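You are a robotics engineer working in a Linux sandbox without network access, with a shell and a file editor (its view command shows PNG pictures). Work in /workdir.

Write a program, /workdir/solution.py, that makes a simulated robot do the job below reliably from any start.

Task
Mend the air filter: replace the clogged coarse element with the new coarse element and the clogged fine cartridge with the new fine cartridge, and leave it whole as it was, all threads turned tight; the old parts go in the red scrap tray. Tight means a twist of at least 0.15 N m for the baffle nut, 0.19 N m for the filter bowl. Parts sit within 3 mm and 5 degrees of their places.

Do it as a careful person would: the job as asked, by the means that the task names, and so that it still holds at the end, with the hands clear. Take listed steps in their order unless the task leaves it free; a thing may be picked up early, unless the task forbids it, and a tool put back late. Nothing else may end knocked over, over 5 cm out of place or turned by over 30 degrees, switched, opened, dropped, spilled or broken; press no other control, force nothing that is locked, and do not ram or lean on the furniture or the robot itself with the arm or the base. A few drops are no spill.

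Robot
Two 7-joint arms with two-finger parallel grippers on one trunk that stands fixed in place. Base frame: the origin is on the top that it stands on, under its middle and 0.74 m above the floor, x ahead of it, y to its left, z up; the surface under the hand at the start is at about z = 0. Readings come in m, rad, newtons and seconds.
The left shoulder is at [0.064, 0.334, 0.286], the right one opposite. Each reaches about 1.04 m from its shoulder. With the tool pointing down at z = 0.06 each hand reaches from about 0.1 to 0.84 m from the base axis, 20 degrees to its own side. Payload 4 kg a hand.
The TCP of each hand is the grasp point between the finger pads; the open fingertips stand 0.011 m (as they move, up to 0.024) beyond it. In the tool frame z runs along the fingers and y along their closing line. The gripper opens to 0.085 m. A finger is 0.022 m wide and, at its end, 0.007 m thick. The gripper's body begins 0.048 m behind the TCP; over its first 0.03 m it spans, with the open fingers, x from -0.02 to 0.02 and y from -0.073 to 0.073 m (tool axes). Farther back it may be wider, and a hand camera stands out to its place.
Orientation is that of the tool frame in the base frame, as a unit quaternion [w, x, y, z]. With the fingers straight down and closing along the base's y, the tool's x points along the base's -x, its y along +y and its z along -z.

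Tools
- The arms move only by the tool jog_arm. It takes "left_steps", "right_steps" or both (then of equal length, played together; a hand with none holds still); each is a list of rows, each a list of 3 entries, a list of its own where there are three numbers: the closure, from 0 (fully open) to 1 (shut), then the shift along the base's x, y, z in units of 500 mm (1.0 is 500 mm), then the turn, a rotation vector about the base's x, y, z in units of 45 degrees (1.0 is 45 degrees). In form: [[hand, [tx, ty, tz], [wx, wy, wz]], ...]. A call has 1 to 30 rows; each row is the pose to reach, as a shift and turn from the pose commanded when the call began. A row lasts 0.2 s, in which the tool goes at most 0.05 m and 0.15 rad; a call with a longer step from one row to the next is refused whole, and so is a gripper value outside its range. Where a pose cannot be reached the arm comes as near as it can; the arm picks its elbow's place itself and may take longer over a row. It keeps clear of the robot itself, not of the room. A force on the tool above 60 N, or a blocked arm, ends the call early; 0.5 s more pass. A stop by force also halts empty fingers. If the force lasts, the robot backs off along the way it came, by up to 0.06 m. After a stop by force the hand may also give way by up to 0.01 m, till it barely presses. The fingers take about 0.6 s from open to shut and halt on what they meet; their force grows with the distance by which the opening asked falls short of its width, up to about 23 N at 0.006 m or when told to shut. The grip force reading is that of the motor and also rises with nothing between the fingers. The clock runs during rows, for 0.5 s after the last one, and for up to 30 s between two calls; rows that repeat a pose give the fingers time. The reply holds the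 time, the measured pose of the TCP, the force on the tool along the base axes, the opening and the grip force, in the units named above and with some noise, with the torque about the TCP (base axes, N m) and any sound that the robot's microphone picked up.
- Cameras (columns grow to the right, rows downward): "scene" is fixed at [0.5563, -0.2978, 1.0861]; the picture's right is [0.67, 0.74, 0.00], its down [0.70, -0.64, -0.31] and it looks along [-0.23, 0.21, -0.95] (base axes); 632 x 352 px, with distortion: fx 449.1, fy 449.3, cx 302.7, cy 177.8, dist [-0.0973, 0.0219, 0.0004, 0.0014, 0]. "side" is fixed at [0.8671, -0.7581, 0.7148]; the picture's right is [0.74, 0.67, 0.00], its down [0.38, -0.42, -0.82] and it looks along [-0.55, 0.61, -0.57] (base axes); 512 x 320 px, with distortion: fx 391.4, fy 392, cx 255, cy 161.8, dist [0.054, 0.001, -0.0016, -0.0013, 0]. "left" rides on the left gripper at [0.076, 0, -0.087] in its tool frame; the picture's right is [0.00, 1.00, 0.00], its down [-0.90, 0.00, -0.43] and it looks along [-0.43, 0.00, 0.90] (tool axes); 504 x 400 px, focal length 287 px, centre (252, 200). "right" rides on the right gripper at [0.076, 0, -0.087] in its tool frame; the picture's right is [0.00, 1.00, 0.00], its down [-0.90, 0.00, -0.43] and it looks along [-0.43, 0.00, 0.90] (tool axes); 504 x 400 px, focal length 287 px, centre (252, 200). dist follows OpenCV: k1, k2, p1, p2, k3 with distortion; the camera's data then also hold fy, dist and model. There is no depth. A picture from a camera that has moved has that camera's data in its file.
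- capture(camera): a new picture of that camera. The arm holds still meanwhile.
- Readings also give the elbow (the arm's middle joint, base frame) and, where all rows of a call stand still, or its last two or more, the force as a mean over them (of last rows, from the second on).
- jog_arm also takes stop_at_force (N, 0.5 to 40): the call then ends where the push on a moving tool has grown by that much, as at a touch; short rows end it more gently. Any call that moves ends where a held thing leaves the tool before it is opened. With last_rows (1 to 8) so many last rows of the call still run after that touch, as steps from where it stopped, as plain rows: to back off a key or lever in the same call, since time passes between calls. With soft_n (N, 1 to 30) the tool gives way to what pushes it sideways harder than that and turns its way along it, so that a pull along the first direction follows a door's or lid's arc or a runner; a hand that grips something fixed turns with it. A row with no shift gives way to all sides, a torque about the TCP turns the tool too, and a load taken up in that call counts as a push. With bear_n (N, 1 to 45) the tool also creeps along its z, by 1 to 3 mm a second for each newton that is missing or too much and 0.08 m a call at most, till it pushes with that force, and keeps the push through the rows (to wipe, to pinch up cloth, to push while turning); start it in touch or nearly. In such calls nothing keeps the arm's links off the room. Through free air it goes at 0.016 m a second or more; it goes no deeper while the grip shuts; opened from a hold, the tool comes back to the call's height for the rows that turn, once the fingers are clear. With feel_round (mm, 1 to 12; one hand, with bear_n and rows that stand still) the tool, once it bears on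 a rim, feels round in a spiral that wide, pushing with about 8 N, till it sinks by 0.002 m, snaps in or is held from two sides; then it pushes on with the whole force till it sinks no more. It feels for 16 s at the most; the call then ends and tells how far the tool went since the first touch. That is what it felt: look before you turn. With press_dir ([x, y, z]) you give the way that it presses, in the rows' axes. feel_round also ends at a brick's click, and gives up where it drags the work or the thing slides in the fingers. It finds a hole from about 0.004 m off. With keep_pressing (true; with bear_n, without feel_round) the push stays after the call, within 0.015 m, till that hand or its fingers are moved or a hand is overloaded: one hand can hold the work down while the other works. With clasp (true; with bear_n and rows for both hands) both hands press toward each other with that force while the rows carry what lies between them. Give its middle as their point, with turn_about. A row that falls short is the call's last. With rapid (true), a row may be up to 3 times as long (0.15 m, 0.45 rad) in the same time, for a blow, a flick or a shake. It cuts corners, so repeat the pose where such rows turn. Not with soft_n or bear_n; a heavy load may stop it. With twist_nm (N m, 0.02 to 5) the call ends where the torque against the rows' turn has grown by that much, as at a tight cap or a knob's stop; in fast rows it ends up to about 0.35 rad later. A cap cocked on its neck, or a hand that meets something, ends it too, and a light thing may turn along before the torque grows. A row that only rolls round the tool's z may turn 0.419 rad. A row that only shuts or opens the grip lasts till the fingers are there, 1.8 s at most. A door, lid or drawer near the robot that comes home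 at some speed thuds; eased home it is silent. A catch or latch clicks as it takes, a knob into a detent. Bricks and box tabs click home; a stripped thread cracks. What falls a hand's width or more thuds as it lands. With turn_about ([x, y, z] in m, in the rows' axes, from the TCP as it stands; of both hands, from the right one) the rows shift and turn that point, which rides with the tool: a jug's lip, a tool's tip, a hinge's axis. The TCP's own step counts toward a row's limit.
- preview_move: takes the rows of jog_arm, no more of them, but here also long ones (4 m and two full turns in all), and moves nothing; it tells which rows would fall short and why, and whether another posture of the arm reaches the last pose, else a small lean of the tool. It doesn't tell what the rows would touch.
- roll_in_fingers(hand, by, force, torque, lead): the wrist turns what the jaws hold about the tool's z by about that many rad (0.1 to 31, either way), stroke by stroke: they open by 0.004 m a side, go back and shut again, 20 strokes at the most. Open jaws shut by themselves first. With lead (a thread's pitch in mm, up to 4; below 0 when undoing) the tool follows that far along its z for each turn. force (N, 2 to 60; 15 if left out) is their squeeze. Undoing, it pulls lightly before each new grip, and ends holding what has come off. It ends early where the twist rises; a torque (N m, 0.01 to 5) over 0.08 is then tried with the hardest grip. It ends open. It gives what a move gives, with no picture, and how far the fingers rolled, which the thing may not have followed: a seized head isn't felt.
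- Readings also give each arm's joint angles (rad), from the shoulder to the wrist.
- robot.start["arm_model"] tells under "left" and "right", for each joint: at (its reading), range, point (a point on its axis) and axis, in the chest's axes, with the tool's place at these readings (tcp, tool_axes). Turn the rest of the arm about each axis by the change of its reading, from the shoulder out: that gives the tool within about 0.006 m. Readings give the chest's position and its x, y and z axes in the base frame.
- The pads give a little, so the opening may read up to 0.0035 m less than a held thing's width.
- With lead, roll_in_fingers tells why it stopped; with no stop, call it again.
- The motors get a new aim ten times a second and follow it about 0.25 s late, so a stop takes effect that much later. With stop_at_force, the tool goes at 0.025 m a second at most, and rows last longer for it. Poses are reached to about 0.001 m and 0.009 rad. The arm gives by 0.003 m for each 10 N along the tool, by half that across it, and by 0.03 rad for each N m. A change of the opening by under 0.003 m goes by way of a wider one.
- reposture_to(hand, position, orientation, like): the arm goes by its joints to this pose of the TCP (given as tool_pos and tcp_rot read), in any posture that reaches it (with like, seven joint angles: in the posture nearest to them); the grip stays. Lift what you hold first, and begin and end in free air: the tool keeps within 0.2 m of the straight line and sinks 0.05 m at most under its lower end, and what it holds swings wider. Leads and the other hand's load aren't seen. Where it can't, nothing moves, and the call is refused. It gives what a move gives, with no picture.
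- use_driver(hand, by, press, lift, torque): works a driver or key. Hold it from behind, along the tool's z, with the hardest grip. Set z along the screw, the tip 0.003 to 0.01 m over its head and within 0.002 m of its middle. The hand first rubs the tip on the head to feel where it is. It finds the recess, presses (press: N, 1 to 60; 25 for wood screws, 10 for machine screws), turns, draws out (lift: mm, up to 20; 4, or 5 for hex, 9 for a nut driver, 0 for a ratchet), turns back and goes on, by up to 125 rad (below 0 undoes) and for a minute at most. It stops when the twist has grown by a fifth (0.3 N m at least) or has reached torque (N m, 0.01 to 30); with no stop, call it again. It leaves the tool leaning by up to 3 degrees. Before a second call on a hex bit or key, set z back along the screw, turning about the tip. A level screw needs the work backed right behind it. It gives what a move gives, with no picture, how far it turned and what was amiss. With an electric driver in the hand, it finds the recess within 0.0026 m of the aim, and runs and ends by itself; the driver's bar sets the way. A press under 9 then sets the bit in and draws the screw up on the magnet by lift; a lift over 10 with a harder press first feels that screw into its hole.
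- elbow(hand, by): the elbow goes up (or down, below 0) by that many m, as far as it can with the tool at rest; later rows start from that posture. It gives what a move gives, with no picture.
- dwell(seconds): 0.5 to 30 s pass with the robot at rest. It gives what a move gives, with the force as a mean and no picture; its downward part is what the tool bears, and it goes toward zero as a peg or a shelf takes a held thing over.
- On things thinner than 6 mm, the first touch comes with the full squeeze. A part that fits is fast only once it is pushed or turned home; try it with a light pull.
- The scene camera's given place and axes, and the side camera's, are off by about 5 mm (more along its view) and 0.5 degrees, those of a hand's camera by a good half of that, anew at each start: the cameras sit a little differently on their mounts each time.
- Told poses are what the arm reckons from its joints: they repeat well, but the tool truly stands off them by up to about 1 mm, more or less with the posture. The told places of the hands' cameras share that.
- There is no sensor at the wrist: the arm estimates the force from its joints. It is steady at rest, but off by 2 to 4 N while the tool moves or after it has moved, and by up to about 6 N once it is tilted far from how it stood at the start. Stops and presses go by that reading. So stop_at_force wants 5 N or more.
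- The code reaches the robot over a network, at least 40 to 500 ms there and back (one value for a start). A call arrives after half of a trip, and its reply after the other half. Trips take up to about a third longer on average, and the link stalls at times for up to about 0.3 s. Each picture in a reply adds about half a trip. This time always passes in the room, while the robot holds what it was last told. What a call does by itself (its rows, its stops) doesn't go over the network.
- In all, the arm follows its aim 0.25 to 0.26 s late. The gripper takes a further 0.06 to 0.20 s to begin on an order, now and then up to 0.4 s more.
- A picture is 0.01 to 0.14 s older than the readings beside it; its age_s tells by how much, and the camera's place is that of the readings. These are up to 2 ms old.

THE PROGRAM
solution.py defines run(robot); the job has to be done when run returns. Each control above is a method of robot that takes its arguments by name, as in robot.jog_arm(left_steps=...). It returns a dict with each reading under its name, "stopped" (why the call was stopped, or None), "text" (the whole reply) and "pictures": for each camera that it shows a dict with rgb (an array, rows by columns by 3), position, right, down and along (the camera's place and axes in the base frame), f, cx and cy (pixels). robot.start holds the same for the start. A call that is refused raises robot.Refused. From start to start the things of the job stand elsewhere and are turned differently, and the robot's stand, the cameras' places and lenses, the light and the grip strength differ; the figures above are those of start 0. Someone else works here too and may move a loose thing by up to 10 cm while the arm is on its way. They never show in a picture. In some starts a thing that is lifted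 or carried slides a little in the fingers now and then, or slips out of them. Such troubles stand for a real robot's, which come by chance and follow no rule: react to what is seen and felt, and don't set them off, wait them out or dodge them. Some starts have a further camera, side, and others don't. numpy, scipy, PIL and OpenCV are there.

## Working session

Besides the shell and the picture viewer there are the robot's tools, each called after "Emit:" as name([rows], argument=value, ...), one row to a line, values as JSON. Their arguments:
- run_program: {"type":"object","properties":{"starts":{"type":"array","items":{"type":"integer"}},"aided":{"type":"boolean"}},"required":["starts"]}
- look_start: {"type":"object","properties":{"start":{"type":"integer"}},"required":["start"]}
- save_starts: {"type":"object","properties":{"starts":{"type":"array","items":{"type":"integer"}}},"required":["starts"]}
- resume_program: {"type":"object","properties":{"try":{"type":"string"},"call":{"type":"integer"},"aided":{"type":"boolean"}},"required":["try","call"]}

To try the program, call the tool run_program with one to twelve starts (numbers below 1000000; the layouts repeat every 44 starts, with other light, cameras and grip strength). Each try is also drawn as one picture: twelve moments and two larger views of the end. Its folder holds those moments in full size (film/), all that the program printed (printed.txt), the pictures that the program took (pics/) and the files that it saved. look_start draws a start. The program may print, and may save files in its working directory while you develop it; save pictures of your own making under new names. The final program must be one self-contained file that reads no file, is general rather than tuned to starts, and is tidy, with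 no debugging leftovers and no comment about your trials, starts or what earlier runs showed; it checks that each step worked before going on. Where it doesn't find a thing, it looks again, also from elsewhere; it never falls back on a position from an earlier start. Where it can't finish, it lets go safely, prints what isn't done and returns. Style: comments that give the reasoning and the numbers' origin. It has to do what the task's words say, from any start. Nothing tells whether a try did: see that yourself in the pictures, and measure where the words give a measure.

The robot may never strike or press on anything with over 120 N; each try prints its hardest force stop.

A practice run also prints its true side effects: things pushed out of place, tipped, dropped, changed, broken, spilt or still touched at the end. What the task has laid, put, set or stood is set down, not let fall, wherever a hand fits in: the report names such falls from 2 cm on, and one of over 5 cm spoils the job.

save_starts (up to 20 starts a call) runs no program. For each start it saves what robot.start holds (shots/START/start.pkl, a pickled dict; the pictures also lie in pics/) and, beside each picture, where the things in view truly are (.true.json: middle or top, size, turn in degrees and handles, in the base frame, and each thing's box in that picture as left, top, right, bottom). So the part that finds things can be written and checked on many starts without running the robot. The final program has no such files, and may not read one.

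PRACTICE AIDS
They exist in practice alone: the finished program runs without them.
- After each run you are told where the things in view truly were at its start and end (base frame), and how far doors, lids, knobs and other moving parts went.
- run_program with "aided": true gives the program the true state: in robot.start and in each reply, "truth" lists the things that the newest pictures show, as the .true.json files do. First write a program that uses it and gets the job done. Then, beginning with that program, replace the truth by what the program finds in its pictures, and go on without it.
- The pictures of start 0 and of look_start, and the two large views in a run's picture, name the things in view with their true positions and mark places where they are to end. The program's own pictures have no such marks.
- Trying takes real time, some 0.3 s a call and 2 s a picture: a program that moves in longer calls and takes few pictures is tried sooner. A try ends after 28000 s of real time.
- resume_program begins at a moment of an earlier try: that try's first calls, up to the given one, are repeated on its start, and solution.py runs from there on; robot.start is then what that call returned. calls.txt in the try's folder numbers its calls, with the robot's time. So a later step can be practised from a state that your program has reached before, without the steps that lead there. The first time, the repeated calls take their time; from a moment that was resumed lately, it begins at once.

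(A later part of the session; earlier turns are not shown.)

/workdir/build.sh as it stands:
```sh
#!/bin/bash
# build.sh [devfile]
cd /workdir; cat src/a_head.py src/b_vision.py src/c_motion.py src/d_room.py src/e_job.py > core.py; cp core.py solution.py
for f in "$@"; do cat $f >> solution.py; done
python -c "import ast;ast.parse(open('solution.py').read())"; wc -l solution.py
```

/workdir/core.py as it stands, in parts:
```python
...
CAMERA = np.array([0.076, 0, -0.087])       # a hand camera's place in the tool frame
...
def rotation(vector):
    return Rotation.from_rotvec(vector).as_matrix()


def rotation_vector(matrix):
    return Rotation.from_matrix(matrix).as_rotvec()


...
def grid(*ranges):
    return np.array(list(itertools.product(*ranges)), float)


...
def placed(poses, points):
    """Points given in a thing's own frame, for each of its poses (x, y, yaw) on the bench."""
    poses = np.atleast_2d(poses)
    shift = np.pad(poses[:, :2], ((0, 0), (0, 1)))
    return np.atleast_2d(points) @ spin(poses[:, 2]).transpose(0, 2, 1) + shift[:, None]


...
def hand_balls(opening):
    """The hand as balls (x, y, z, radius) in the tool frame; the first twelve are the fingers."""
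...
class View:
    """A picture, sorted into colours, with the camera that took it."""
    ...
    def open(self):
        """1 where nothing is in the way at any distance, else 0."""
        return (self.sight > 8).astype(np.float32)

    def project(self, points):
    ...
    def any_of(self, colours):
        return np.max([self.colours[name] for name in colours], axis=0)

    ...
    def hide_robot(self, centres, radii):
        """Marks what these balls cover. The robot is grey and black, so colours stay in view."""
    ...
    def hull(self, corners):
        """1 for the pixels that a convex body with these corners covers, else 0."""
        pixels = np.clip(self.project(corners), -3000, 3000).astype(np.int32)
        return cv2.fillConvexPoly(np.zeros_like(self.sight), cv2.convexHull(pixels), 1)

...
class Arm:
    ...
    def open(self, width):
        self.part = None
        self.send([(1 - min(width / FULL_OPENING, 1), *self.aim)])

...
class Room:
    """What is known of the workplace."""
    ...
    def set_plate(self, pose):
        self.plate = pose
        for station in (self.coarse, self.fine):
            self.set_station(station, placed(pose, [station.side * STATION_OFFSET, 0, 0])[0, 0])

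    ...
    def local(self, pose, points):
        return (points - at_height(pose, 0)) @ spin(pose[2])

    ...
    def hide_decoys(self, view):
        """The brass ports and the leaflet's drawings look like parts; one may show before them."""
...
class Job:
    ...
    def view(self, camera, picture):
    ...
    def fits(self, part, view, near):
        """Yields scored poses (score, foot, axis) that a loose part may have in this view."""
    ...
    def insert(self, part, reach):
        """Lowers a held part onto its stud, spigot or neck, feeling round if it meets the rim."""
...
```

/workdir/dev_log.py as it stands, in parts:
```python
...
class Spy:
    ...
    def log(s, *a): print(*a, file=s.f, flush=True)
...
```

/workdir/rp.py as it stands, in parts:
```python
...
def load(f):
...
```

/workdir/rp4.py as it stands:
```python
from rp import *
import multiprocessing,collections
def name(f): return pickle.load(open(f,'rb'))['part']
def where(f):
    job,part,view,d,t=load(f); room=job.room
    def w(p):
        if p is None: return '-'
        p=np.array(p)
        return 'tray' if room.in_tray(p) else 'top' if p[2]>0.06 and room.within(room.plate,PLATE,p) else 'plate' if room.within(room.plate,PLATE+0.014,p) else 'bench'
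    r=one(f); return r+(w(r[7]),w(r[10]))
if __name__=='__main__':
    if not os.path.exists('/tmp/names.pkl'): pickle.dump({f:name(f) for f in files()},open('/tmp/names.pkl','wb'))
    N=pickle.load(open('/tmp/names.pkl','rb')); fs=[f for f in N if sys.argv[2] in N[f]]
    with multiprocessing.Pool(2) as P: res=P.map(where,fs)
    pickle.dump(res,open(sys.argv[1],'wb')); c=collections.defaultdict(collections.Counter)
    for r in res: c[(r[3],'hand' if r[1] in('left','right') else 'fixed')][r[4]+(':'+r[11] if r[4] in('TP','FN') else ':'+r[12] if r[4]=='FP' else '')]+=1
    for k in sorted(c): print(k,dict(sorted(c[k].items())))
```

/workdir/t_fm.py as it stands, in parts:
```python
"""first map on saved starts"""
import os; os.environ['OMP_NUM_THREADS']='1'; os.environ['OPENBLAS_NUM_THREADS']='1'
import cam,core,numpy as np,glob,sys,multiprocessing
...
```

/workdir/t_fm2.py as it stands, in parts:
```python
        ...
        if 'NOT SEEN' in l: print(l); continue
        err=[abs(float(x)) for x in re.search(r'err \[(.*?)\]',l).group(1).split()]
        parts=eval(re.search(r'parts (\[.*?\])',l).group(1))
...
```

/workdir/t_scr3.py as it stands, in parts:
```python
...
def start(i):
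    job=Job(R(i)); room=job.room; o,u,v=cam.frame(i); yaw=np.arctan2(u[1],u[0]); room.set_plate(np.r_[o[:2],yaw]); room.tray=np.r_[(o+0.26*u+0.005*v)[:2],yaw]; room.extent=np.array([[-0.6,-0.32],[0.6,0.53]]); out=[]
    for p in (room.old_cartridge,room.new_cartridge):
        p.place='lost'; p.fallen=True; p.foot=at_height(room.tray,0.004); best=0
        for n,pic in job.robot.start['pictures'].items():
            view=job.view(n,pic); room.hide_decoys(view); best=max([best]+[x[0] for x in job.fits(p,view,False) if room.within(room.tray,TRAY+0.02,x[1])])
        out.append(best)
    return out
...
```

```bash
cd /workdir && grep ROOM runs/067_start4067/log.txt | tail -1; cat > t_ph.py <<'EOF'
import os; os.environ['OMP_NUM_THREADS']='1'; os.environ['OPENBLAS_NUM_THREADS']='1'
import re,glob,json,sys,numpy as np,cam,core,multiprocessing
from core import *
from PIL import Image
cv2.setNumThreads(1)
class R:
    def __init__(s,i): s.start=cam.start(i)
l=[l for l in open('runs/067_start4067/log.txt') if 'ROOM' in l][-1]
vec=lambda k:np.array(re.search(k+r' \[(.*?)\]',l).group(1).split(),float)
def one(f):
    job=Job(R(4067%44)); room=job.room; room.set_plate(vec('plate')); room.tray=vec('tray'); room.leaflet=vec('leaf')
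    room.bin=vec('bin') if 'bin None' not in l else None; room.extent=np.array(eval(l[l.index('[['):]))
    for p,pl,ft in ((room.coarse_bowl,'bench',(0.197,0.025,0)),(room.nut,'bench',(-0.005,-0.181,0)),(room.old_element,'tray',(0.218,-0.45,0.004)),(room.new_cartridge,'bench',(0.158,0.182,0))): p.place,p.foot=pl,np.array(ft)
    part=room.new_element; part.place='lost'; part.fallen=True; part.foot=np.array([0.2,-0.118,0.12])
    m=json.load(open(f[:-3]+'json')); m=m.get('camera',m) if isinstance(m.get('camera'),dict) else m
    m['rgb']=np.array(Image.open(f).convert('RGB')); view=View(m)
    rot=view.axes.T@np.array([[0,1,0],[-0.9,0,-0.43],[-0.43,0,0.9]]); rot=rotation(rotation_vector(rot)); pos=view.position-rot@CAMERA
    b=hand_balls(0.048); b=b[b[:,2]>-0.08]; tr=np.vstack([np.column_stack([np.linspace(a,c,30),np.full(30,r)]) for a,c,r in job.trunk])
    view.hide_robot(np.vstack([b[:,:3]@rot.T+pos,tr[:,:3]]),np.r_[b[:,3]*1.55,tr[:,3]]); room.hide_decoys(view)
    best=max(job.fits(part,view,False),key=lambda x:x[0],default=None)
    if best and best[0]>0.45:
        mid=best[1]+best[2]*0.017
        return f,'%s %.2f mid %s plate %s leaf %s d %.2f'%(f[-13:-4],best[0],mid.round(3),room.local(room.plate,mid).round(3),room.local(room.leaflet,mid)[:2].round(2),np.linalg.norm(view.position-mid)),view.project(mid),best[0]
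fs=[f for f in sorted(glob.glob('runs/066_start4067/pics/*.png')) if ('left' in f or 'right' in f) and 178<=int(f.split('/')[-1][:3])<=471]
with multiprocessing.Pool(2) as P: res=[r for r in P.map(one,fs) if r]
ims=[]
for f,t,px,s in res:
    print(t)
    if s>0.56:
        im=cv2.copyMakeBorder(cv2.imread(f),70,70,70,70,0); x,y=(px+70).astype(int); x=np.clip(x,70,im.shape[1]-70); y=np.clip(y,70,im.shape[0]-70); c=im[y-70:y+70,x-70:x+70].copy(); cv2.circle(c,(70,70),3,(0,0,255),-1); cv2.putText(c,t[:14],(2,10),0,0.4,(0,255,255)); ims.append(c)
while len(ims)%8: ims.append(np.zeros((140,140,3),np.uint8))
cv2.imwrite('v/m.png',np.vstack([np.hstack(ims[k:k+8]) for k in range(0,len(ims),8)]))
EOF
time python t_ph.py; sed -n 8,105p src/b_vision.py
```

```text
   ROOM plate [ 0.2016 -0.1736  4.7277] coarse [ 0.2009 -0.1216  0.    ] tray [ 0.21135395 -0.43991328  1.57157925] leaf [ 0.38647026 -0.14124159  4.47551398] bin [0.59460461 0.28368663 1.62532925] 0.81633013 [[-0.6, -0.32], [0.6, 0.53]]
/183_left 0.50 mid [ 0.206 -0.09   0.075] plate [-0.083  0.006  0.075] leaf [-0.01 -0.19] d 0.32
194_right 0.65 mid [ 0.348 -0.328  0.013] plate [0.156 0.144 0.013] leaf [0.19 0.01] d 0.38
197_right 0.78 mid [ 0.371 -0.258  0.013] plate [0.087 0.168 0.013] leaf [0.12 0.01] d 0.41
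207_right 0.59 mid [ 0.179 -0.092  0.075] plate [-0.082 -0.021  0.075] leaf [ 0.   -0.21] d 0.18
221_right 0.49 mid [ 0.156 -0.34   0.017] plate [ 0.166 -0.048  0.017] leaf [ 0.25 -0.18] d 0.41
223_right 0.51 mid [ 0.189 -0.09   0.075] plate [-0.084 -0.011  0.075] leaf [-0.  -0.2] d 0.17
225_right 0.49 mid [ 0.238 -0.237  0.079] plate [0.064 0.036 0.079] leaf [ 0.13 -0.12] d 0.29
227_right 0.48 mid [ 0.188 -0.094  0.075] plate [-0.079 -0.012  0.075] leaf [ 0.  -0.2] d 0.18
241_right 0.47 mid [ 0.188 -0.094  0.075] plate [-0.08  -0.012  0.075] leaf [ 0.  -0.2] d 0.18
246_right 0.53 mid [0.202 0.071 0.013] plate [-0.244  0.004  0.013] leaf [-0.16 -0.23] d 0.46
248_right 0.70 mid [ 0.38  -0.22   0.013] plate [0.049 0.178 0.013] leaf [0.08 0.01] d 0.39
258_right 0.77 mid [ 0.371 -0.259  0.013] plate [0.088 0.169 0.013] leaf [0.12 0.01] d 0.41
282_right 0.46 mid [0.429 0.024 0.013] plate [-0.194  0.231  0.013] leaf [-0.17  0.  ] d 0.60
293_right 0.49 mid [ 0.536 -0.357  0.013] plate [0.189 0.332 0.013] leaf [0.17 0.2 ] d 0.26
300_right 0.46 mid [ 0.237 -0.278  0.018] plate [0.105 0.034 0.018] leaf [ 0.17 -0.11] d 0.46
306_right 0.51 mid [ 0.537 -0.352  0.013] plate [0.184 0.333 0.013] leaf [0.17 0.2 ] d 0.40
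313_right 0.53 mid [ 0.21  -0.055  0.017] plate [-0.118  0.01   0.017] leaf [-0.04 -0.19] d 0.60
/326_left 0.53 mid [ 0.697 -0.025  0.013] plate [-0.141  0.498  0.013] leaf [-0.19  0.28] d 0.43
/341_left 0.49 mid [0.202 0.056 0.013] plate [-0.23   0.004  0.013] leaf [-0.15 -0.23] d 0.46
353_right 0.68 mid [ 0.2   -0.054  0.018] plate [-0.119  0.001  0.018] leaf [-0.04 -0.2 ] d 0.53
361_right 0.52 mid [ 0.235 -0.044  0.013] plate [-0.13   0.035  0.013] leaf [-0.06 -0.17] d 0.37
370_right 0.51 mid [ 0.241 -0.045  0.013] plate [-0.128  0.042  0.013] leaf [-0.06 -0.16] d 0.37
387_right 0.48 mid [ 0.181 -0.081  0.079] plate [-0.093 -0.019  0.079] leaf [-0.01 -0.21] d 0.32
/412_left 0.52 mid [0.189 0.021 0.013] plate [-0.195 -0.009  0.013] leaf [-0.11 -0.23] d 0.47
/416_left 0.46 mid [0.2   0.041 0.013] plate [-0.215  0.001  0.013] leaf [-0.13 -0.22] d 0.38
/419_left 0.61 mid [0.439 0.057 0.013] plate [-0.227  0.241  0.013] leaf [-0.21  0.  ] d 0.43
438_right 0.55 mid [ 0.53  -0.355  0.013] plate [0.187 0.325 0.013] leaf [0.17 0.19] d 0.40
/454_left 0.55 mid [ 0.186 -0.105  0.075] plate [-0.069 -0.015  0.075] leaf [ 0.01 -0.2 ] d 0.22
/458_left 0.50 mid [ 0.179 -0.1    0.075] plate [-0.074 -0.021  0.075] leaf [ 0.01 -0.21] d 0.17
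class View:
    """A picture, sorted into colours, with the camera that took it."""

    def __init__(self, picture):
        self.position = np.array(picture["position"], float)
        self.axes = np.array([picture[name] for name in ("right", "down", "along")], float)
        self.focal = np.array([picture["f"], picture.get("fy", picture["f"])])
        self.centre = np.array([picture["cx"], picture["cy"]])
        self.lens = np.array(picture.get("dist", np.zeros(5)), float)
        self.logs = np.log(cv2.GaussianBlur(picture["rgb"].astype(np.float32), (0, 0), 0.7) + 4)
        self.sight = np.full(self.logs.shape[:2], 9, np.float32)    # the distance to what hides it

        # The bench's blue paint is the reference for white and for brightness. Against grey it
        # has 0.26 less red and 0.23 more blue than green, in logarithms.
        red, green, blue = np.moveaxis(self.logs, 2, 0)
        red, blue = red - green, blue - green
        bluest = np.percentile((blue - red)[::4, ::4], 90)
        paint = (blue - red > np.clip(bluest - 0.12, 0.15, 0.28)) & (blue > 0.03) & (green > 3.6)
        if paint.sum() > 500:
            red = red - np.median(red[paint]) - 0.26
            blue = blue - np.median(blue[paint]) + 0.23
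        light = green - np.median(green[paint] if paint.sum() > 500 else green)
        # Shadows and sheen come and go, so light and dark are judged against what is around.
        size = 2 * int(0.018 * self.focal[0] / max(self.position[2], 0.15)) + 1
        around = cv2.medianBlur(np.clip(128 + 64 * light[::2, ::2], 0, 255).astype(np.uint8), size)
        relief = light - (cv2.resize(around, light.shape[::-1]).astype(np.float32) - 128) / 64
        cool = blue - red
        grey = ramp(np.hypot(red, blue + 0.04), 0.26, 0.16)
        dull = ramp(np.hypot(red + 0.1, blue - 0.12), 0.4, 0.27)
        self.colours = {
            "bench": ramp(cool, 0.2, 0.36) * ramp(blue, 0.02, 0.1) * ramp(light, -1.1, -0.8),
            "orange": ramp(blue, -0.1, -0.5) * ramp(red + blue, -0.05, -0.3) * ramp(red, -0.1, 0),
            "red": ramp(red, 0.1, 0.45) * ramp(red + blue, -0.1, 0.1),
            "paper": grey * ramp(light, -0.1, 0.15),
            "white": grey * ramp(light, -0.45, -0.15),
            "green": ramp(red, -0.12, -0.35) * ramp(blue, 0.02, -0.15),
            "brown": ramp(cool, -0.1, -0.4) * ramp(cool, -1.5, -1.2) * ramp(red + blue, 0.35, 0.15),
            "blue": np.maximum(ramp(cool, 0.6, 0.85) * ramp(blue, 0.15, 0.3),
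                               ramp(relief, 0.15, 0.3) * ramp(cool, 0.4, 0.5)),
            "dark": np.maximum(ramp(relief, -0.12, -0.4) * dull, grey * ramp(light, 0.1, -0.15)),
        }
        self.light = light

    @property
    def open(self):
        """1 where nothing is in the way at any distance, else 0."""
        return (self.sight > 8).astype(np.float32)

    def project(self, points):
        local = (points - self.position) @ self.axes.T
        flat = local[..., :2] / np.maximum(local[..., 2:], 0.01)
        x, y = flat[..., 0], flat[..., 1]
        k1, k2, p1, p2, k3 = self.lens
        r2 = np.minimum(x * x + y * y, 2.0)     # the lens model holds only inside the picture
        gain = 1 + r2 * (k1 + r2 * (k2 + r2 * k3))
        bent = np.stack([x * gain + 2 * p1 * x * y + p2 * (r2 + 2 * x * x),
                         y * gain + 2 * p2 * x * y + p1 * (r2 + 2 * y * y)], axis=-1)
        return bent * self.focal + self.centre

    def ground(self, pixels, height=0.0):
        """Where the rays through these pixels meet a level plane."""
        flat = (np.reshape(pixels, (-1, 1, 2)) - self.centre) / self.focal
        flat = cv2.undistortPoints(flat, np.eye(3), self.lens)[:, 0]
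        rays = np.column_stack([flat, np.ones(len(flat))]) @ self.axes
        reach = (height - self.position[2]) / np.minimum(rays[:, 2:], -0.05)
        return self.position + rays * reach

    def read(self, image, points):
        """An image's values at points in space; zero outside of the picture."""
        pixels = np.clip(self.project(points), -9, 9999).astype(np.float32)
        flat = pixels.reshape(-1, pixels.shape[-2], 2)
        values = np.vstack([cv2.remap(image, flat[k:k + 30000], None, cv2.INTER_LINEAR)
                            for k in range(0, len(flat), 30000)])
        return values.reshape(pixels.shape[:-1] + image.shape[2:])

    def sees(self, points):
        return self.read(self.sight, points) > np.abs((points - self.position) @ self.axes[2])

    def any_of(self, colours):
        return np.max([self.colours[name] for name in colours], axis=0)

    def share(self, colour, points):
        """The share of the points that are seen to have this colour."""
        return self.read(self.colours[colour] * self.open, points).mean(axis=-1)

    def shows(self, part):
        """Whether most of a part would be in sight, if it were where it is thought to be."""
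        rim = outline(self, part.foot[None], part.axis[None], part.kind.shape[0], 0)
        return self.sees(rim).mean() > 0.75

    def misses(self, part):
        """Whether a part's place is in sight, and the part is plainly not there."""
        inside = outline(self, part.foot[None], part.axis[None], part.kind.shape[0], -0.004)
        return self.shows(part) and self.read(self.any_of(part.colours), inside).mean() < 0.1

    def hide_robot(self, centres, radii):
        """Marks what these balls cover. The robot is grey and black, so colours stay in view."""
        depths = (centres - self.position) @ self.axes[2]
real	0m17.422s
user	0m28.344s
sys	0m0.997s
```

View /workdir/v/m.png

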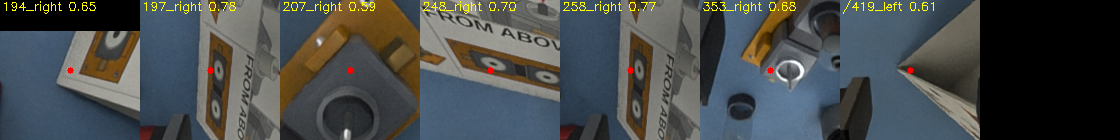

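```bash
cd /workdir && (time timeout 250 python rp4.py /tmp/a.pkl "new element") 2>&1 | grep -v "^$\|user\|sys"; python - <<'EOF'
import sys; sys.path.insert(0,'/workdir'); from ed import sub
sub('d','''            return view.hull(placed(pose, grid((-1, 1), (-1, 1), (0, 1)) * size)[0])

        for other in self.parts:''','''            return view.hull(placed(pose, grid((-1, 1), (-1, 1), (0, 1)) * size)[0])

        # The plate carries parts, but its drawings on the leaflet, hidden as decoys, do not.
        ground = np.maximum(view.any_of(("bench", "red")), view.colours["orange"] * view.open)
        for other in self.parts:''')
sub('d','''        return np.maximum(view.any_of(("bench", "red", "orange")), vivid * housings)''','''        return np.maximum(ground, vivid * housings)''')
EOF
./build.sh; python t_ph.py | awk '$2>0.52'; timeout 250 python rp4.py /tmp/b.pkl "new element"
```

```text
('new element', 'fixed') {'FP:bench': 8, 'FP:top': 2, 'TN': 8}
('new element', 'hand') {'FP:bench': 2, 'FP:plate': 3, 'FP:top': 4, 'TN': 16, 'TP:bench': 9}
real	0m13.247s
2349 solution.py
194_right 0.65 mid [ 0.348 -0.328  0.013] plate [0.156 0.144 0.013] leaf [0.19 0.01] d 0.38
246_right 0.53 mid [0.202 0.071 0.013] plate [-0.244  0.004  0.013] leaf [-0.16 -0.23] d 0.46
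248_right 0.65 mid [ 0.194 -0.057  0.018] plate [-0.116 -0.006  0.018] leaf [-0.04 -0.21] d 0.51
313_right 0.53 mid [ 0.21  -0.055  0.017] plate [-0.118  0.01   0.017] leaf [-0.04 -0.19] d 0.60
/326_left 0.53 mid [ 0.697 -0.025  0.013] plate [-0.141  0.498  0.013] leaf [-0.19  0.28] d 0.43
353_right 0.68 mid [ 0.2   -0.054  0.018] plate [-0.119  0.001  0.018] leaf [-0.04 -0.2 ] d 0.53
/419_left 0.61 mid [0.439 0.057 0.013] plate [-0.227  0.241  0.013] leaf [-0.21  0.  ] d 0.43
438_right 0.55 mid [ 0.53  -0.355  0.013] plate [0.187 0.325 0.013] leaf [0.17 0.19] d 0.40
('new element', 'fixed') {'FP:bench': 8, 'TN': 10}
('new element', 'hand') {'FP:bench': 1, 'FP:plate': 1, 'FP:top': 1, 'TN': 22, 'TP:bench': 9}
```

```bash
cd /workdir && timeout 280 python rp4.py /tmp/b.pkl "" > /tmp/after.txt; cp core.py /tmp/core_new.py; cp cand_065.py core.py; timeout 280 python rp4.py /tmp/a.pkl "" > /tmp/before.txt; ./build.sh; diff /tmp/before.txt /tmp/after.txt; wc -l /tmp/before.txt /tmp/after.txt
```

```text
2349 solution.py
0 /tmp/before.txt
0 /tmp/after.txt
0 total
```

```bash
cd /workdir && cat > rp5.py <<'EOF'
from rp import *
import multiprocessing,collections,time,random,cand_065 as old
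new_h=Room.hide_lookalikes
def old_h(s,view,part):
    return np.maximum(new_h(s,view,part),view.colours['orange'])
def both(f):
    Room.hide_lookalikes=old_h; a=one(f); Room.hide_lookalikes=new_h; b=one(f); return a,b
if __name__=='__main__':
    N=pickle.load(open('/tmp/names.pkl','rb')); fs=[f for f in N if 'new element' not in N[f]]; random.seed(1); random.shuffle(fs)
    t=time.time(); c=collections.Counter()
    with multiprocessing.Pool(2) as P:
        for a,b in P.imap_unordered(both,fs):
            c[a[4]+'>'+b[4]]+=1
            if a[4]=='TP' and (b[4]!='TP' or b[5]<a[5]-0.05): print(a[0][5:],a[1],a[3],a[5],b[5],b[4],a[7])
            if time.time()-t>240: P.terminate(); break
    print(len(fs),dict(c))
EOF
timeout 300 python rp5.py
```

```text
1613 {'TN>TN': 62, 'TP>TP': 94, 'FN>FN': 17, 'FP>FP': 24}
```

```bash
cd /workdir && ./build.sh && cp solution.py cand_068.py && awk 'length>100' solution.py | wc -l && diff cand_065.py solution.py
```

```text
2349 solution.py
0
1168a1169,1170
>         # The plate carries parts, but its drawings on the leaflet, hidden as decoys, do not.
>         ground = np.maximum(view.any_of(("bench", "red")), view.colours["orange"] * view.open)
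1183c1185
<         return np.maximum(view.any_of(("bench", "red", "orange")), vivid * housings)
---
>         return np.maximum(ground, vivid * housings)
```

Emit:
run_program(starts=[4072,4073,4074,4075,4076,4077,4078,4079,4080,4081,4082,4083])

```text
start 4072: the program ran to its end; ended at 744 s after 263 calls; force stops 0; side effects: none; picture: runs/068_start4072/film.png
truly, at the start (base frame, m): new coarse element middle [0.183, 0.238, 0.017], turned 71.0 degrees; new fine cartridge middle [0.054, 0.128, 0.028], turned 41.0 degrees; baffle nut middle [0.2, 0.082, 0.102], turned -90.0 degrees; filter bowl middle [0.2, 0.082, 0.109], turned -90.0 degrees; filter bowl middle [0.2, -0.022, 0.109], turned -90.0 degrees; clogged coarse element middle [0.2, 0.082, 0.079], turned -90.0 degrees; clogged fine cartridge middle [0.2, -0.022, 0.09], turned -90.0 degrees; red scrap tray top [0.205, -0.23, 0.004], turned -90.0 degrees; filter leaflet middle [0.455, 0.067, 0.133], turned -69.0 degrees
truly, at the end (base frame, m): new coarse element middle [0.199, 0.082, 0.079], turned 113.0 degrees; new fine cartridge middle [0.2, -0.022, 0.09], turned 32.0 degrees; baffle nut middle [0.2, 0.082, 0.102], turned -116.0 degrees; filter bowl middle [0.2, 0.082, 0.109], turned 13.0 degrees; filter bowl middle [0.2, -0.022, 0.109], turned 57.0 degrees; clogged coarse element middle [0.219, -0.208, 0.021], turned 146.0 degrees; clogged fine cartridge middle [0.203, -0.18, 0.032], turned -99.0 degrees; red scrap tray top [0.205, -0.23, 0.004], turned -90.0 degrees; filter leaflet middle [0.455, 0.067, 0.133], turned -69.0 degrees; red scrap tray middle [0.205, -0.23, 0.018], turned -90.0 degrees
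Both inserts are replaced, all threads are tight, the old parts are scrapped.

start 4073: the program ran to its end; ended at 820 s after 273 calls; force stops 0; side effects: none; picture: runs/068_start4073/film.png
truly, at the start (base frame, m): new coarse element middle [0.109, -0.049, 0.017], turned -10.0 degrees; new fine cartridge middle [0.206, -0.148, 0.028], turned 17.0 degrees; baffle nut middle [0.318, -0.1, 0.102], turned 0.0 degrees; filter bowl middle [0.318, -0.1, 0.109], turned 0.0 degrees; filter bowl middle [0.422, -0.1, 0.109], turned 0.0 degrees; clogged coarse element middle [0.318, -0.1, 0.079], turned 0.0 degrees; clogged fine cartridge middle [0.422, -0.1, 0.09], turned 0.0 degrees; red scrap tray top [0.63, -0.095, 0.004], turned 0.0 degrees; filter leaflet middle [0.288, 0.114, 0.133], turned -6.0 degrees
truly, at the end (base frame, m): new coarse element middle [0.319, -0.1, 0.079], turned 22.0 degrees; new fine cartridge middle [0.422, -0.099, 0.09], turned -39.0 degrees; baffle nut middle [0.318, -0.1, 0.102], turned 28.0 degrees; filter bowl middle [0.318, -0.1, 0.109], turned -34.0 degrees; filter bowl middle [0.422, -0.1, 0.109], turned 124.0 degrees; clogged coarse element middle [0.608, -0.095, 0.021], turned -11.0 degrees; clogged fine cartridge middle [0.667, -0.094, 0.032], turned -67.0 degrees; red scrap tray top [0.63, -0.095, 0.004], turned 0.0 degrees; filter leaflet middle [0.288, 0.114, 0.133], turned -6.0 degrees; red scrap tray middle [0.63, -0.095, 0.018], turned 0.0 degrees
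Both inserts are replaced, all threads are tight, the old parts are scrapped.

start 4074: the program ran to its end; ended at 811 s after 296 calls; force stops 0; side effects: none; picture: runs/068_start4074/film.png
truly, at the start (base frame, m): new coarse element middle [0.188, 0.097, 0.017], turned -168.0 degrees; new fine cartridge middle [0.239, -0.186, 0.028], turned 2.0 degrees; baffle nut middle [0.318, -0.1, 0.102], turned 0.0 degrees; filter bowl middle [0.318, -0.1, 0.109], turned 0.0 degrees; filter bowl middle [0.422, -0.1, 0.109], turned 0.0 degrees; clogged coarse element middle [0.318, -0.1, 0.079], turned 0.0 degrees; clogged fine cartridge middle [0.422, -0.1, 0.09], turned 0.0 degrees; red scrap tray top [0.63, -0.095, 0.004], turned 0.0 degrees; filter leaflet middle [0.456, 0.152, 0.133], turned 3.0 degrees; red scrap tray middle [0.63, -0.095, 0.018], turned 0.0 degrees
truly, at the end (base frame, m): new coarse element middle [0.319, -0.1, 0.079], turned -90.0 degrees; new fine cartridge middle [0.422, -0.1, 0.09], turned 36.0 degrees; baffle nut middle [0.318, -0.1, 0.102], turned 46.0 degrees; filter bowl middle [0.318, -0.1, 0.109], turned -22.0 degrees; filter bowl middle [0.422, -0.1, 0.109], turned 131.0 degrees; clogged coarse element middle [0.613, -0.092, 0.021], turned -11.0 degrees; clogged fine cartridge middle [0.67, -0.096, 0.032], turned -67.0 degrees; red scrap tray top [0.63, -0.095, 0.004], turned 0.0 degrees; filter leaflet middle [0.456, 0.152, 0.133], turned 3.0 degrees; red scrap tray middle [0.63, -0.095, 0.018], turned 0.0 degrees
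Both inserts are replaced, all threads are tight, the old parts are scrapped.

start 4075: the program ran to its end; ended at 824 s after 286 calls; force stops 0; side effects: none; picture: runs/068_start4075/film.png
truly, at the start (base frame, m): new coarse element middle [0.216, 0.218, 0.017], turned 171.0 degrees; new fine cartridge middle [0.303, 0.265, 0.028], turned 32.0 degrees; baffle nut middle [0.2, 0.082, 0.102], turned -90.0 degrees; filter bowl middle [0.2, 0.082, 0.109], turned -90.0 degrees; filter bowl middle [0.2, -0.022, 0.109], turned -90.0 degrees; clogged coarse element middle [0.2, 0.082, 0.079], turned -90.0 degrees; clogged fine cartridge middle [0.2, -0.022, 0.09], turned -90.0 degrees; red scrap tray top [0.205, -0.23, 0.004], turned -90.0 degrees; filter leaflet middle [0.474, -0.01, 0.133], turned -70.0 degrees; red scrap tray middle [0.205, -0.23, 0.018], turned -90.0 degrees; parts bin middle [0.6, 0.49, 0.063], turned -87.0 degrees
truly, at the end (base frame, m): new coarse element middle [0.2, 0.082, 0.079], turned 139.0 degrees; new fine cartridge middle [0.2, -0.022, 0.09], turned 34.0 degrees; baffle nut middle [0.2, 0.082, 0.102], turned -93.0 degrees; filter bowl middle [0.2, 0.082, 0.109], turned 92.0 degrees; filter bowl middle [0.2, -0.022, 0.109], turned 91.0 degrees; clogged coarse element middle [0.216, -0.206, 0.021], turned 146.0 degrees; clogged fine cartridge middle [0.2, -0.178, 0.032], turned -113.0 degrees; red scrap tray top [0.205, -0.23, 0.004], turned -90.0 degrees; filter leaflet middle [0.474, -0.01, 0.133], turned -70.0 degrees; red scrap tray middle [0.205, -0.23, 0.018], turned -90.0 degrees
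Setback: the fingers shut to 0.000 m, not on the new element
Both inserts are replaced, all threads are tight, the old parts are scrapped.

start 4076: the program ran to its end; ended at 121 s after 240 calls; force stops 0; side effects: none; picture: runs/068_start4076/film.png
truly, at the start (base frame, m): new coarse element middle [0.233, 0.299, 0.017], turned -46.0 degrees; new fine cartridge middle [0.354, 0.14, 0.028], turned 93.0 degrees; baffle nut middle [0.2, 0.082, 0.102], turned -90.0 degrees; filter bowl middle [0.2, 0.082, 0.109], turned -90.0 degrees; filter bowl middle [0.2, -0.022, 0.109], turned -90.0 degrees; clogged fine cartridge middle [0.2, -0.022, 0.09], turned -90.0 degrees; red scrap tray top [0.205, -0.23, 0.004], turned -90.0 degrees; filter leaflet middle [0.53, -0.012, 0.133], turned -93.0 degrees; parts bin middle [0.6, 0.49, 0.063], turned -87.0 degrees
truly, at the end (base frame, m): new coarse element middle [0.233, 0.299, 0.017], turned -46.0 degrees; new fine cartridge middle [0.354, 0.14, 0.028], turned 93.0 degrees; baffle nut middle [0.2, 0.082, 0.102], turned -90.0 degrees; filter bowl middle [0.2, 0.082, 0.109], turned -90.0 degrees; filter bowl middle [0.2, -0.022, 0.109], turned -90.0 degrees; clogged fine cartridge middle [0.2, -0.022, 0.09], turned -90.0 degrees; red scrap tray top [0.205, -0.23, 0.004], turned -90.0 degrees; filter leaflet middle [0.53, -0.012, 0.133], turned -93.0 degrees; parts bin middle [0.6, 0.49, 0.063], turned -87.0 degrees
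Setback: the filter is nowhere to be seen
Setback: the filter is nowhere to be seen
Setback: the filter is nowhere to be seen
Setback: the filter is nowhere to be seen
Setback: the filter is nowhere to be seen
Setback: the filter is nowhere to be seen
Setback: the filter is nowhere to be seen
Setback: the filter is nowhere to be seen
Setback: the filter is nowhere to be seen
Setback: the filter is nowhere to be seen
Setback: the filter is nowhere to be seen
Setback: the filter is nowhere to be seen
Not done: find the filter, the tray and the new parts; take off the coarse filter's bowl; take off the baffle nut; put the clogged element in the tray; fit the new element; tighten the baffle nut; take off the fine filter's bowl; put the clogged cartridge in the tray; fit the new cartridge; tighten the fine filter's bowl; tighten the coarse filter's bowl.

start 4077: the program ran to its end; ended at 827 s after 280 calls; force stops 0; side effects: none; picture: runs/068_start4077/film.png
truly, at the start (base frame, m): new coarse element middle [0.148, 0.101, 0.017], turned 34.0 degrees; new fine cartridge middle [0.048, -0.216, 0.028], turned -42.0 degrees; baffle nut middle [0.318, -0.1, 0.102], turned 0.0 degrees; filter bowl middle [0.318, -0.1, 0.109], turned 0.0 degrees; filter bowl middle [0.422, -0.1, 0.109], turned 0.0 degrees; clogged coarse element middle [0.318, -0.1, 0.079], turned 0.0 degrees; clogged fine cartridge middle [0.422, -0.1, 0.09], turned 0.0 degrees; red scrap tray top [0.63, -0.095, 0.004], turned 0.0 degrees; filter leaflet middle [0.421, 0.185, 0.133], turned 8.0 degrees; red scrap tray middle [0.63, -0.095, 0.018], turned 0.0 degrees
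truly, at the end (base frame, m): new coarse element middle [0.318, -0.1, 0.079], turned -57.0 degrees; new fine cartridge middle [0.422, -0.1, 0.09], turned -116.0 degrees; baffle nut middle [0.318, -0.1, 0.102], turned 31.0 degrees; filter bowl middle [0.318, -0.1, 0.109], turned -22.0 degrees; filter bowl middle [0.422, -0.1, 0.109], turned 101.0 degrees; clogged coarse element middle [0.61, -0.101, 0.021], turned -11.0 degrees; clogged fine cartridge middle [0.668, -0.098, 0.032], turned -90.0 degrees; red scrap tray top [0.63, -0.095, 0.004], turned 0.0 degrees; filter leaflet middle [0.421, 0.185, 0.133], turned 8.0 degrees; red scrap tray middle [0.63, -0.095, 0.018], turned 0.0 degrees
Both inserts are replaced, all threads are tight, the old parts are scrapped.

start 4078: the program ran to its end; ended at 842 s after 317 calls; force stops 0; side effects: none; picture: runs/068_start4078/film.png
truly, at the start (base frame, m): new coarse element middle [0.174, 0.15, 0.017], turned 147.0 degrees; new fine cartridge middle [0.119, -0.062, 0.028], turned 81.0 degrees; baffle nut middle [0.2, -0.018, 0.102], turned -90.0 degrees; filter bowl middle [0.2, -0.018, 0.109], turned -90.0 degrees; filter bowl middle [0.2, -0.122, 0.109], turned -90.0 degrees; clogged coarse element middle [0.2, -0.018, 0.079], turned -90.0 degrees; clogged fine cartridge middle [0.2, -0.122, 0.09], turned -90.0 degrees; red scrap tray top [0.205, -0.33, 0.004], turned -90.0 degrees; filter leaflet middle [0.539, -0.014, 0.133], turned -103.0 degrees; red scrap tray middle [0.205, -0.33, 0.018], turned -90.0 degrees
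truly, at the end (base frame, m): new coarse element middle [0.2, -0.018, 0.079], turned 60.0 degrees; new fine cartridge middle [0.2, -0.123, 0.09], turned 25.0 degrees; baffle nut middle [0.2, -0.018, 0.102], turned -176.0 degrees; filter bowl middle [0.2, -0.018, 0.109], turned 8.0 degrees; filter bowl middle [0.2, -0.122, 0.109], turned -58.0 degrees; clogged coarse element middle [0.205, -0.317, 0.021], turned -101.0 degrees; clogged fine cartridge middle [0.202, -0.372, 0.032], turned -146.0 degrees; red scrap tray top [0.205, -0.33, 0.004], turned -90.0 degrees; filter leaflet middle [0.539, -0.014, 0.133], turned -103.0 degrees; red scrap tray middle [0.205, -0.33, 0.018], turned -90.0 degrees
Both inserts are replaced, all threads are tight, the old parts are scrapped.

start 4079: the program ran to its end; ended at 796 s after 275 calls; force stops 0; side effects: none; picture: runs/068_start4079/film.png
truly, at the start (base frame, m): new coarse element middle [0.482, -0.021, 0.017], turned 12.0 degrees; new fine cartridge middle [0.045, -0.167, 0.028], turned 93.0 degrees; baffle nut middle [0.318, -0.1, 0.102], turned 0.0 degrees; filter bowl middle [0.318, -0.1, 0.109], turned 0.0 degrees; filter bowl middle [0.422, -0.1, 0.109], turned 0.0 degrees; clogged coarse element middle [0.318, -0.1, 0.079], turned 0.0 degrees; clogged fine cartridge middle [0.422, -0.1, 0.09], turned 0.0 degrees; red scrap tray top [0.63, -0.095, 0.004], turned 0.0 degrees; filter leaflet middle [0.427, 0.155, 0.133], turned 4.0 degrees; red scrap tray middle [0.63, -0.095, 0.018], turned 0.0 degrees
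truly, at the end (base frame, m): new coarse element middle [0.318, -0.1, 0.079], turned 23.0 degrees; new fine cartridge middle [0.422, -0.1, 0.09], turned 21.0 degrees; baffle nut middle [0.318, -0.1, 0.102], turned -32.0 degrees; filter bowl middle [0.318, -0.1, 0.109], turned 102.0 degrees; filter bowl middle [0.422, -0.1, 0.109], turned 149.0 degrees; clogged coarse element middle [0.614, -0.092, 0.021], turned -11.0 degrees; clogged fine cartridge middle [0.67, -0.096, 0.032], turned -79.0 degrees; red scrap tray top [0.63, -0.095, 0.004], turned 0.0 degrees; filter leaflet middle [0.427, 0.155, 0.133], turned 4.0 degrees; red scrap tray middle [0.63, -0.095, 0.018], turned 0.0 degrees
Both inserts are replaced, all threads are tight, the old parts are scrapped.

start 4080: the program ran to its end; ended at 734 s after 262 calls; force stops 0; side effects: none; picture: runs/068_start4080/film.png
truly, at the start (base frame, m): new coarse element middle [0.16, 0.034, 0.017], turned 122.0 degrees; new fine cartridge middle [0.304, -0.192, 0.028], turned 167.0 degrees; baffle nut middle [0.2, -0.118, 0.102], turned -90.0 degrees; filter bowl middle [0.2, -0.118, 0.109], turned -90.0 degrees; filter bowl middle [0.2, -0.222, 0.109], turned -90.0 degrees; clogged coarse element middle [0.2, -0.118, 0.079], turned -90.0 degrees; clogged fine cartridge middle [0.2, -0.222, 0.09], turned -90.0 degrees; red scrap tray top [0.205, -0.43, 0.004], turned -90.0 degrees; red scrap tray middle [0.205, -0.43, 0.018], turned -90.0 degrees; filter leaflet middle [0.516, -0.168, 0.133], turned -111.0 degrees
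truly, at the end (base frame, m): new coarse element middle [0.2, -0.118, 0.079], turned 52.0 degrees; new fine cartridge middle [0.201, -0.222, 0.09], turned 121.0 degrees; baffle nut middle [0.2, -0.118, 0.102], turned 178.0 degrees; filter bowl middle [0.2, -0.118, 0.109], turned -56.0 degrees; filter bowl middle [0.2, -0.222, 0.109], turned 35.0 degrees; clogged coarse element middle [0.202, -0.374, 0.021], turned -146.0 degrees; clogged fine cartridge middle [0.202, -0.417, 0.032], turned -146.0 degrees; red scrap tray top [0.205, -0.43, 0.004], turned -90.0 degrees; filter leaflet middle [0.516, -0.168, 0.133], turned -111.0 degrees; red scrap tray middle [0.205, -0.43, 0.018], turned -90.0 degrees
Both inserts are replaced, all threads are tight, the old parts are scrapped.

start 4081: the program ran to its end; ended at 768 s after 279 calls; force stops 0; side effects: none; picture: runs/068_start4081/film.png
truly, at the start (base frame, m): new coarse element middle [0.152, -0.295, 0.017], turned 141.0 degrees; new fine cartridge middle [0.251, -0.201, 0.028], turned 86.0 degrees; baffle nut middle [0.318, -0.1, 0.102], turned 0.0 degrees; filter bowl middle [0.318, -0.1, 0.109], turned 0.0 degrees; filter bowl middle [0.422, -0.1, 0.109], turned 0.0 degrees; clogged coarse element middle [0.318, -0.1, 0.079], turned 0.0 degrees; clogged fine cartridge middle [0.422, -0.1, 0.09], turned 0.0 degrees; red scrap tray top [0.63, -0.095, 0.004], turned 0.0 degrees; filter leaflet middle [0.333, 0.124, 0.133], turned -9.0 degrees
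truly, at the end (base frame, m): new coarse element middle [0.318, -0.1, 0.079], turned 94.0 degrees; new fine cartridge middle [0.423, -0.1, 0.09], turned 62.0 degrees; baffle nut middle [0.318, -0.1, 0.102], turned 57.0 degrees; filter bowl middle [0.318, -0.1, 0.109], turned 9.0 degrees; filter bowl middle [0.422, -0.1, 0.109], turned 170.0 degrees; clogged coarse element middle [0.608, -0.096, 0.021], turned -11.0 degrees; clogged fine cartridge middle [0.667, -0.094, 0.032], turned -90.0 degrees; red scrap tray top [0.63, -0.095, 0.004], turned 0.0 degrees; filter leaflet middle [0.333, 0.124, 0.133], turned -9.0 degrees; red scrap tray middle [0.63, -0.095, 0.018], turned 0.0 degrees
Both inserts are replaced, all threads are tight, the old parts are scrapped.

start 4082: the program ran to its end; ended at 843 s after 301 calls; force stops 0; side effects: none; picture: runs/068_start4082/film.png
truly, at the start (base frame, m): new coarse element middle [0.484, -0.198, 0.017], turned 151.0 degrees; new fine cartridge middle [0.41, 0.038, 0.028], turned -19.0 degrees; baffle nut middle [0.318, -0.1, 0.102], turned 0.0 degrees; filter bowl middle [0.318, -0.1, 0.109], turned 0.0 degrees; filter bowl middle [0.422, -0.1, 0.109], turned 0.0 degrees; clogged coarse element middle [0.318, -0.1, 0.079], turned 0.0 degrees; clogged fine cartridge middle [0.422, -0.1, 0.09], turned 0.0 degrees; red scrap tray top [0.63, -0.095, 0.004], turned 0.0 degrees; filter leaflet middle [0.372, 0.241, 0.133], turned 15.0 degrees
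truly, at the end (base frame, m): new coarse element middle [0.318, -0.1, 0.079], turned -175.0 degrees; new fine cartridge middle [0.423, -0.1, 0.09], turned -53.0 degrees; baffle nut middle [0.318, -0.1, 0.102], turned 58.0 degrees; filter bowl middle [0.318, -0.1, 0.109], turned 24.0 degrees; filter bowl middle [0.422, -0.1, 0.109], turned 112.0 degrees; clogged coarse element middle [0.61, -0.097, 0.021], turned -11.0 degrees; clogged fine cartridge middle [0.665, -0.094, 0.032], turned -68.0 degrees; red scrap tray top [0.63, -0.095, 0.004], turned 0.0 degrees; filter leaflet middle [0.372, 0.241, 0.133], turned 15.0 degrees; red scrap tray middle [0.63, -0.095, 0.018], turned 0.0 degrees
Setback: the fingers shut to 0.000 m, not on the new element
Both inserts are replaced, all threads are tight, the old parts are scrapped.

start 4083: the program ran to its end; ended at 889 s after 296 calls; force stops 0; side effects: none; picture: runs/068_start4083/film.png
truly, at the start (base frame, m): new coarse element middle [0.104, -0.239, 0.017], turned 150.0 degrees; new fine cartridge middle [0.205, -0.066, 0.028], turned -69.0 degrees; baffle nut middle [0.318, -0.1, 0.102], turned 0.0 degrees; filter bowl middle [0.318, -0.1, 0.109], turned 0.0 degrees; filter bowl middle [0.422, -0.1, 0.109], turned 0.0 degrees; clogged coarse element middle [0.318, -0.1, 0.079], turned 0.0 degrees; clogged fine cartridge middle [0.422, -0.1, 0.09], turned 0.0 degrees; red scrap tray top [0.63, -0.095, 0.004], turned 0.0 degrees; filter leaflet middle [0.388, 0.12, 0.133], turned -3.0 degrees
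truly, at the end (base frame, m): new coarse element middle [0.318, -0.1, 0.079], turned 118.0 degrees; new fine cartridge middle [0.421, -0.1, 0.09], turned -130.0 degrees; baffle nut middle [0.318, -0.1, 0.102], turned -27.0 degrees; filter bowl middle [0.318, -0.1, 0.109], turned 23.0 degrees; filter bowl middle [0.422, -0.1, 0.109], turned 100.0 degrees; clogged coarse element middle [0.612, -0.092, 0.021], turned -11.0 degrees; clogged fine cartridge middle [0.667, -0.094, 0.032], turned -56.0 degrees; red scrap tray top [0.63, -0.095, 0.004], turned 0.0 degrees; filter leaflet middle [0.388, 0.12, 0.133], turned -3.0 degrees; red scrap tray middle [0.63, -0.095, 0.018], turned 0.0 degrees
Setback: the baffle nut slipped out of the fingers
Both inserts are replaced, all threads are tight, the old parts are scrapped.
```

```bash
cd /workdir; awk '{print $4}' runs/068_start4076/calls.txt | sort | uniq -c; P=runs/068_start4076/pics; python mos.py v/m.png 2 1 $P/000_scene.png $P/000_side.png $P/000_left.png $P/000_right.png; sed -n '/^def route/,/^class Arm/p' src/c_motion.py; sed -n '/def clearance/,/^$/p' src/c_motion.py; cat cam.py | head -30
```

```text
    240 capture
def route(chain, start, goal, on_hand, clearance, laden):
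    """Postures that lead from start to goal with room to spare, or None.

    This is a lazy road map in joint space: the cheapest way through a set of postures is tested leg
    by leg, and legs that fail are struck out. A load is carried low, so that it cannot fall far.
    """
    ends = np.array([start, goal])
    end_balls = arm_balls(chain, ends, on_hand)[0]
    end_gaps = clearance(ends)

    def free(joints):
        # Two centimetres of room are wanted; less will do close to an end that has less itself.
        balls = arm_balls(chain, joints, on_hand)[0]
        away = np.linalg.norm(balls[:, None] - end_balls, axis=-1).max(axis=-1)
        return clearance(joints) > np.minimum(0.02, (end_gaps + 0.2 * away).min(axis=1)) - 0.003

    def leg_free(one, other):
        balls = arm_balls(chain, np.linspace(one, other, 5), on_hand)[0]
        length = np.linalg.norm(np.diff(balls, axis=0), axis=-1).sum(axis=0).max()
        return free(np.linspace(one, other, int(length / 0.02) + 3)).all()

    if end_gaps[1] < -0.003:
        return None
    if leg_free(start, goal):
        return [goal]
    pos, rot = chain.forward(ends)[:2]
    raised = [chain.inverse(pos + lift * UP, rot, ends)
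              for lift in (0.03, 0.06, 0.09, 0.13, 0.18, 0.25)]
    chance = np.random.default_rng(0)
    nodes, verdicts = ends, {}
    for count in (0, 80, 300):
        wobble = chance.normal(size=(count, 7)) * [0.4, 0.3, 0, 0.35, 0, 0.15, 0.7]
        wobble[:, 5] -= wobble[:, 1] + wobble[:, 3]     # keeps the tool about as upright as it was
        fresh = start + chance.random((count, 1)) * (goal - start)
        fresh[::2, 1:6] += np.sqrt(chance.random((count // 2, 1))) * (TUCKED - fresh[::2, 1:6])
        fresh = fresh + wobble if count else np.vstack(raised)
        fresh = fresh[chain.usable(fresh, 0.7)]
        nodes = np.vstack([nodes, fresh[free(fresh)]]) if len(fresh) else nodes
        tcp = chain.forward(nodes)[0]
        length = np.linalg.norm(tcp[:, None] - tcp, axis=-1)
        cost = (length * (1 + (4 * (tcp[:, None, 2] + tcp[:, 2]) if laden else 0))
                + 0.1 * np.linalg.norm(nodes[:, None] - nodes, axis=-1) + 0.01)
        for (one, other), verdict in verdicts.items():
            if not verdict:
                cost[one, other] = cost[other, one] = 0
        for _ in range(400):
            before = dijkstra(cost, indices=1, return_predecessors=True)[1]
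            if before[0] < 0:
                break
            path = [0]
            while path[-1] != 1:
                path.append(before[path[-1]])
            for one, other in zip(path, path[1:]):
                if (one, other) not in verdicts:
                    verdicts[one, other] = leg_free(nodes[one], nodes[other])
                if not verdicts[one, other]:
                    cost[one, other] = cost[other, one] = 0
                    break
            else:
                return list(nodes[path[1:]])
    return None


# ----------------------------------------------------------------------------------------- arm

class Slipped(Setback):
    """The fingers have lost what they held."""


class Arm:
    def clearance(self, joints, on_hand, solids):
        """For each posture, the room left to the solids and the height above the bench."""
        centres, radii = arm_balls(self.chain, joints, on_hand)
        hand = slice(len(on_hand))
        # The arm picks its elbow's place itself, so the elbow needs more room than its size.
        radii[hand.stop:] += 0.005 * (7 - np.abs(np.arange(-6, 8)))
        own = gaps(self.column, centres[:, hand], radii[hand]).min(axis=1)
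        return (np.minimum(gaps(solids, centres, radii).min(axis=1), own - 0.009),
                (centres[..., 2] - radii).min(axis=1))

import numpy as np,cv2,json,pickle,glob
def project(c,P):
    P=np.asarray(P,float); d=P-np.asarray(c['position'])
    z=d@np.asarray(c['along']); x=d@np.asarray(c['right'])/z; y=d@np.asarray(c['down'])/z
    if 'dist' in c:
        k1,k2,p1,p2,k3=c['dist']; r2=x*x+y*y; g=1+k1*r2+k2*r2*r2+k3*r2**3
        x,y=x*g+2*p1*x*y+p2*(r2+2*x*x),y*g+p1*(r2+2*y*y)+2*p2*x*y
    return np.stack([c['f']*x+c['cx'],c.get('fy',c['f'])*y+c['cy']],-1)
def load(f):
    c=json.load(open(f.replace('.png','.json'))); c['rgb']=cv2.imread(f)[...,::-1].copy(); return c
def truth(i):
    th={}
    for f in glob.glob(f'shots/{i}/pics/*.true.json'):
        for t in json.load(open(f))['things']:
            if 'centre' in t: th[t['name']]=t
            elif 'top' in t and t['name'] not in th: th[t['name']]=dict(t,centre=t['top'])
    return th
def frame(i):
    t=truth(i)['clogged fine cartridge']; a=np.radians(t['yaw']); u=np.array([np.cos(a),np.sin(a),0]); v=np.array([-u[1],u[0],0])
    o=np.array(t['centre'])-0.052*u; o[2]=0
    return o,u,v
def start(i): return pickle.load(open(f'shots/{i}/start.pkl','rb'))
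```

Emit:
save_starts(starts=[4076])

```text
shots/4076: start.pkl, pics/000_scene.true.json, pics/000_right.true.json, pics/000_left.true.json, pics/000_side.true.json
```

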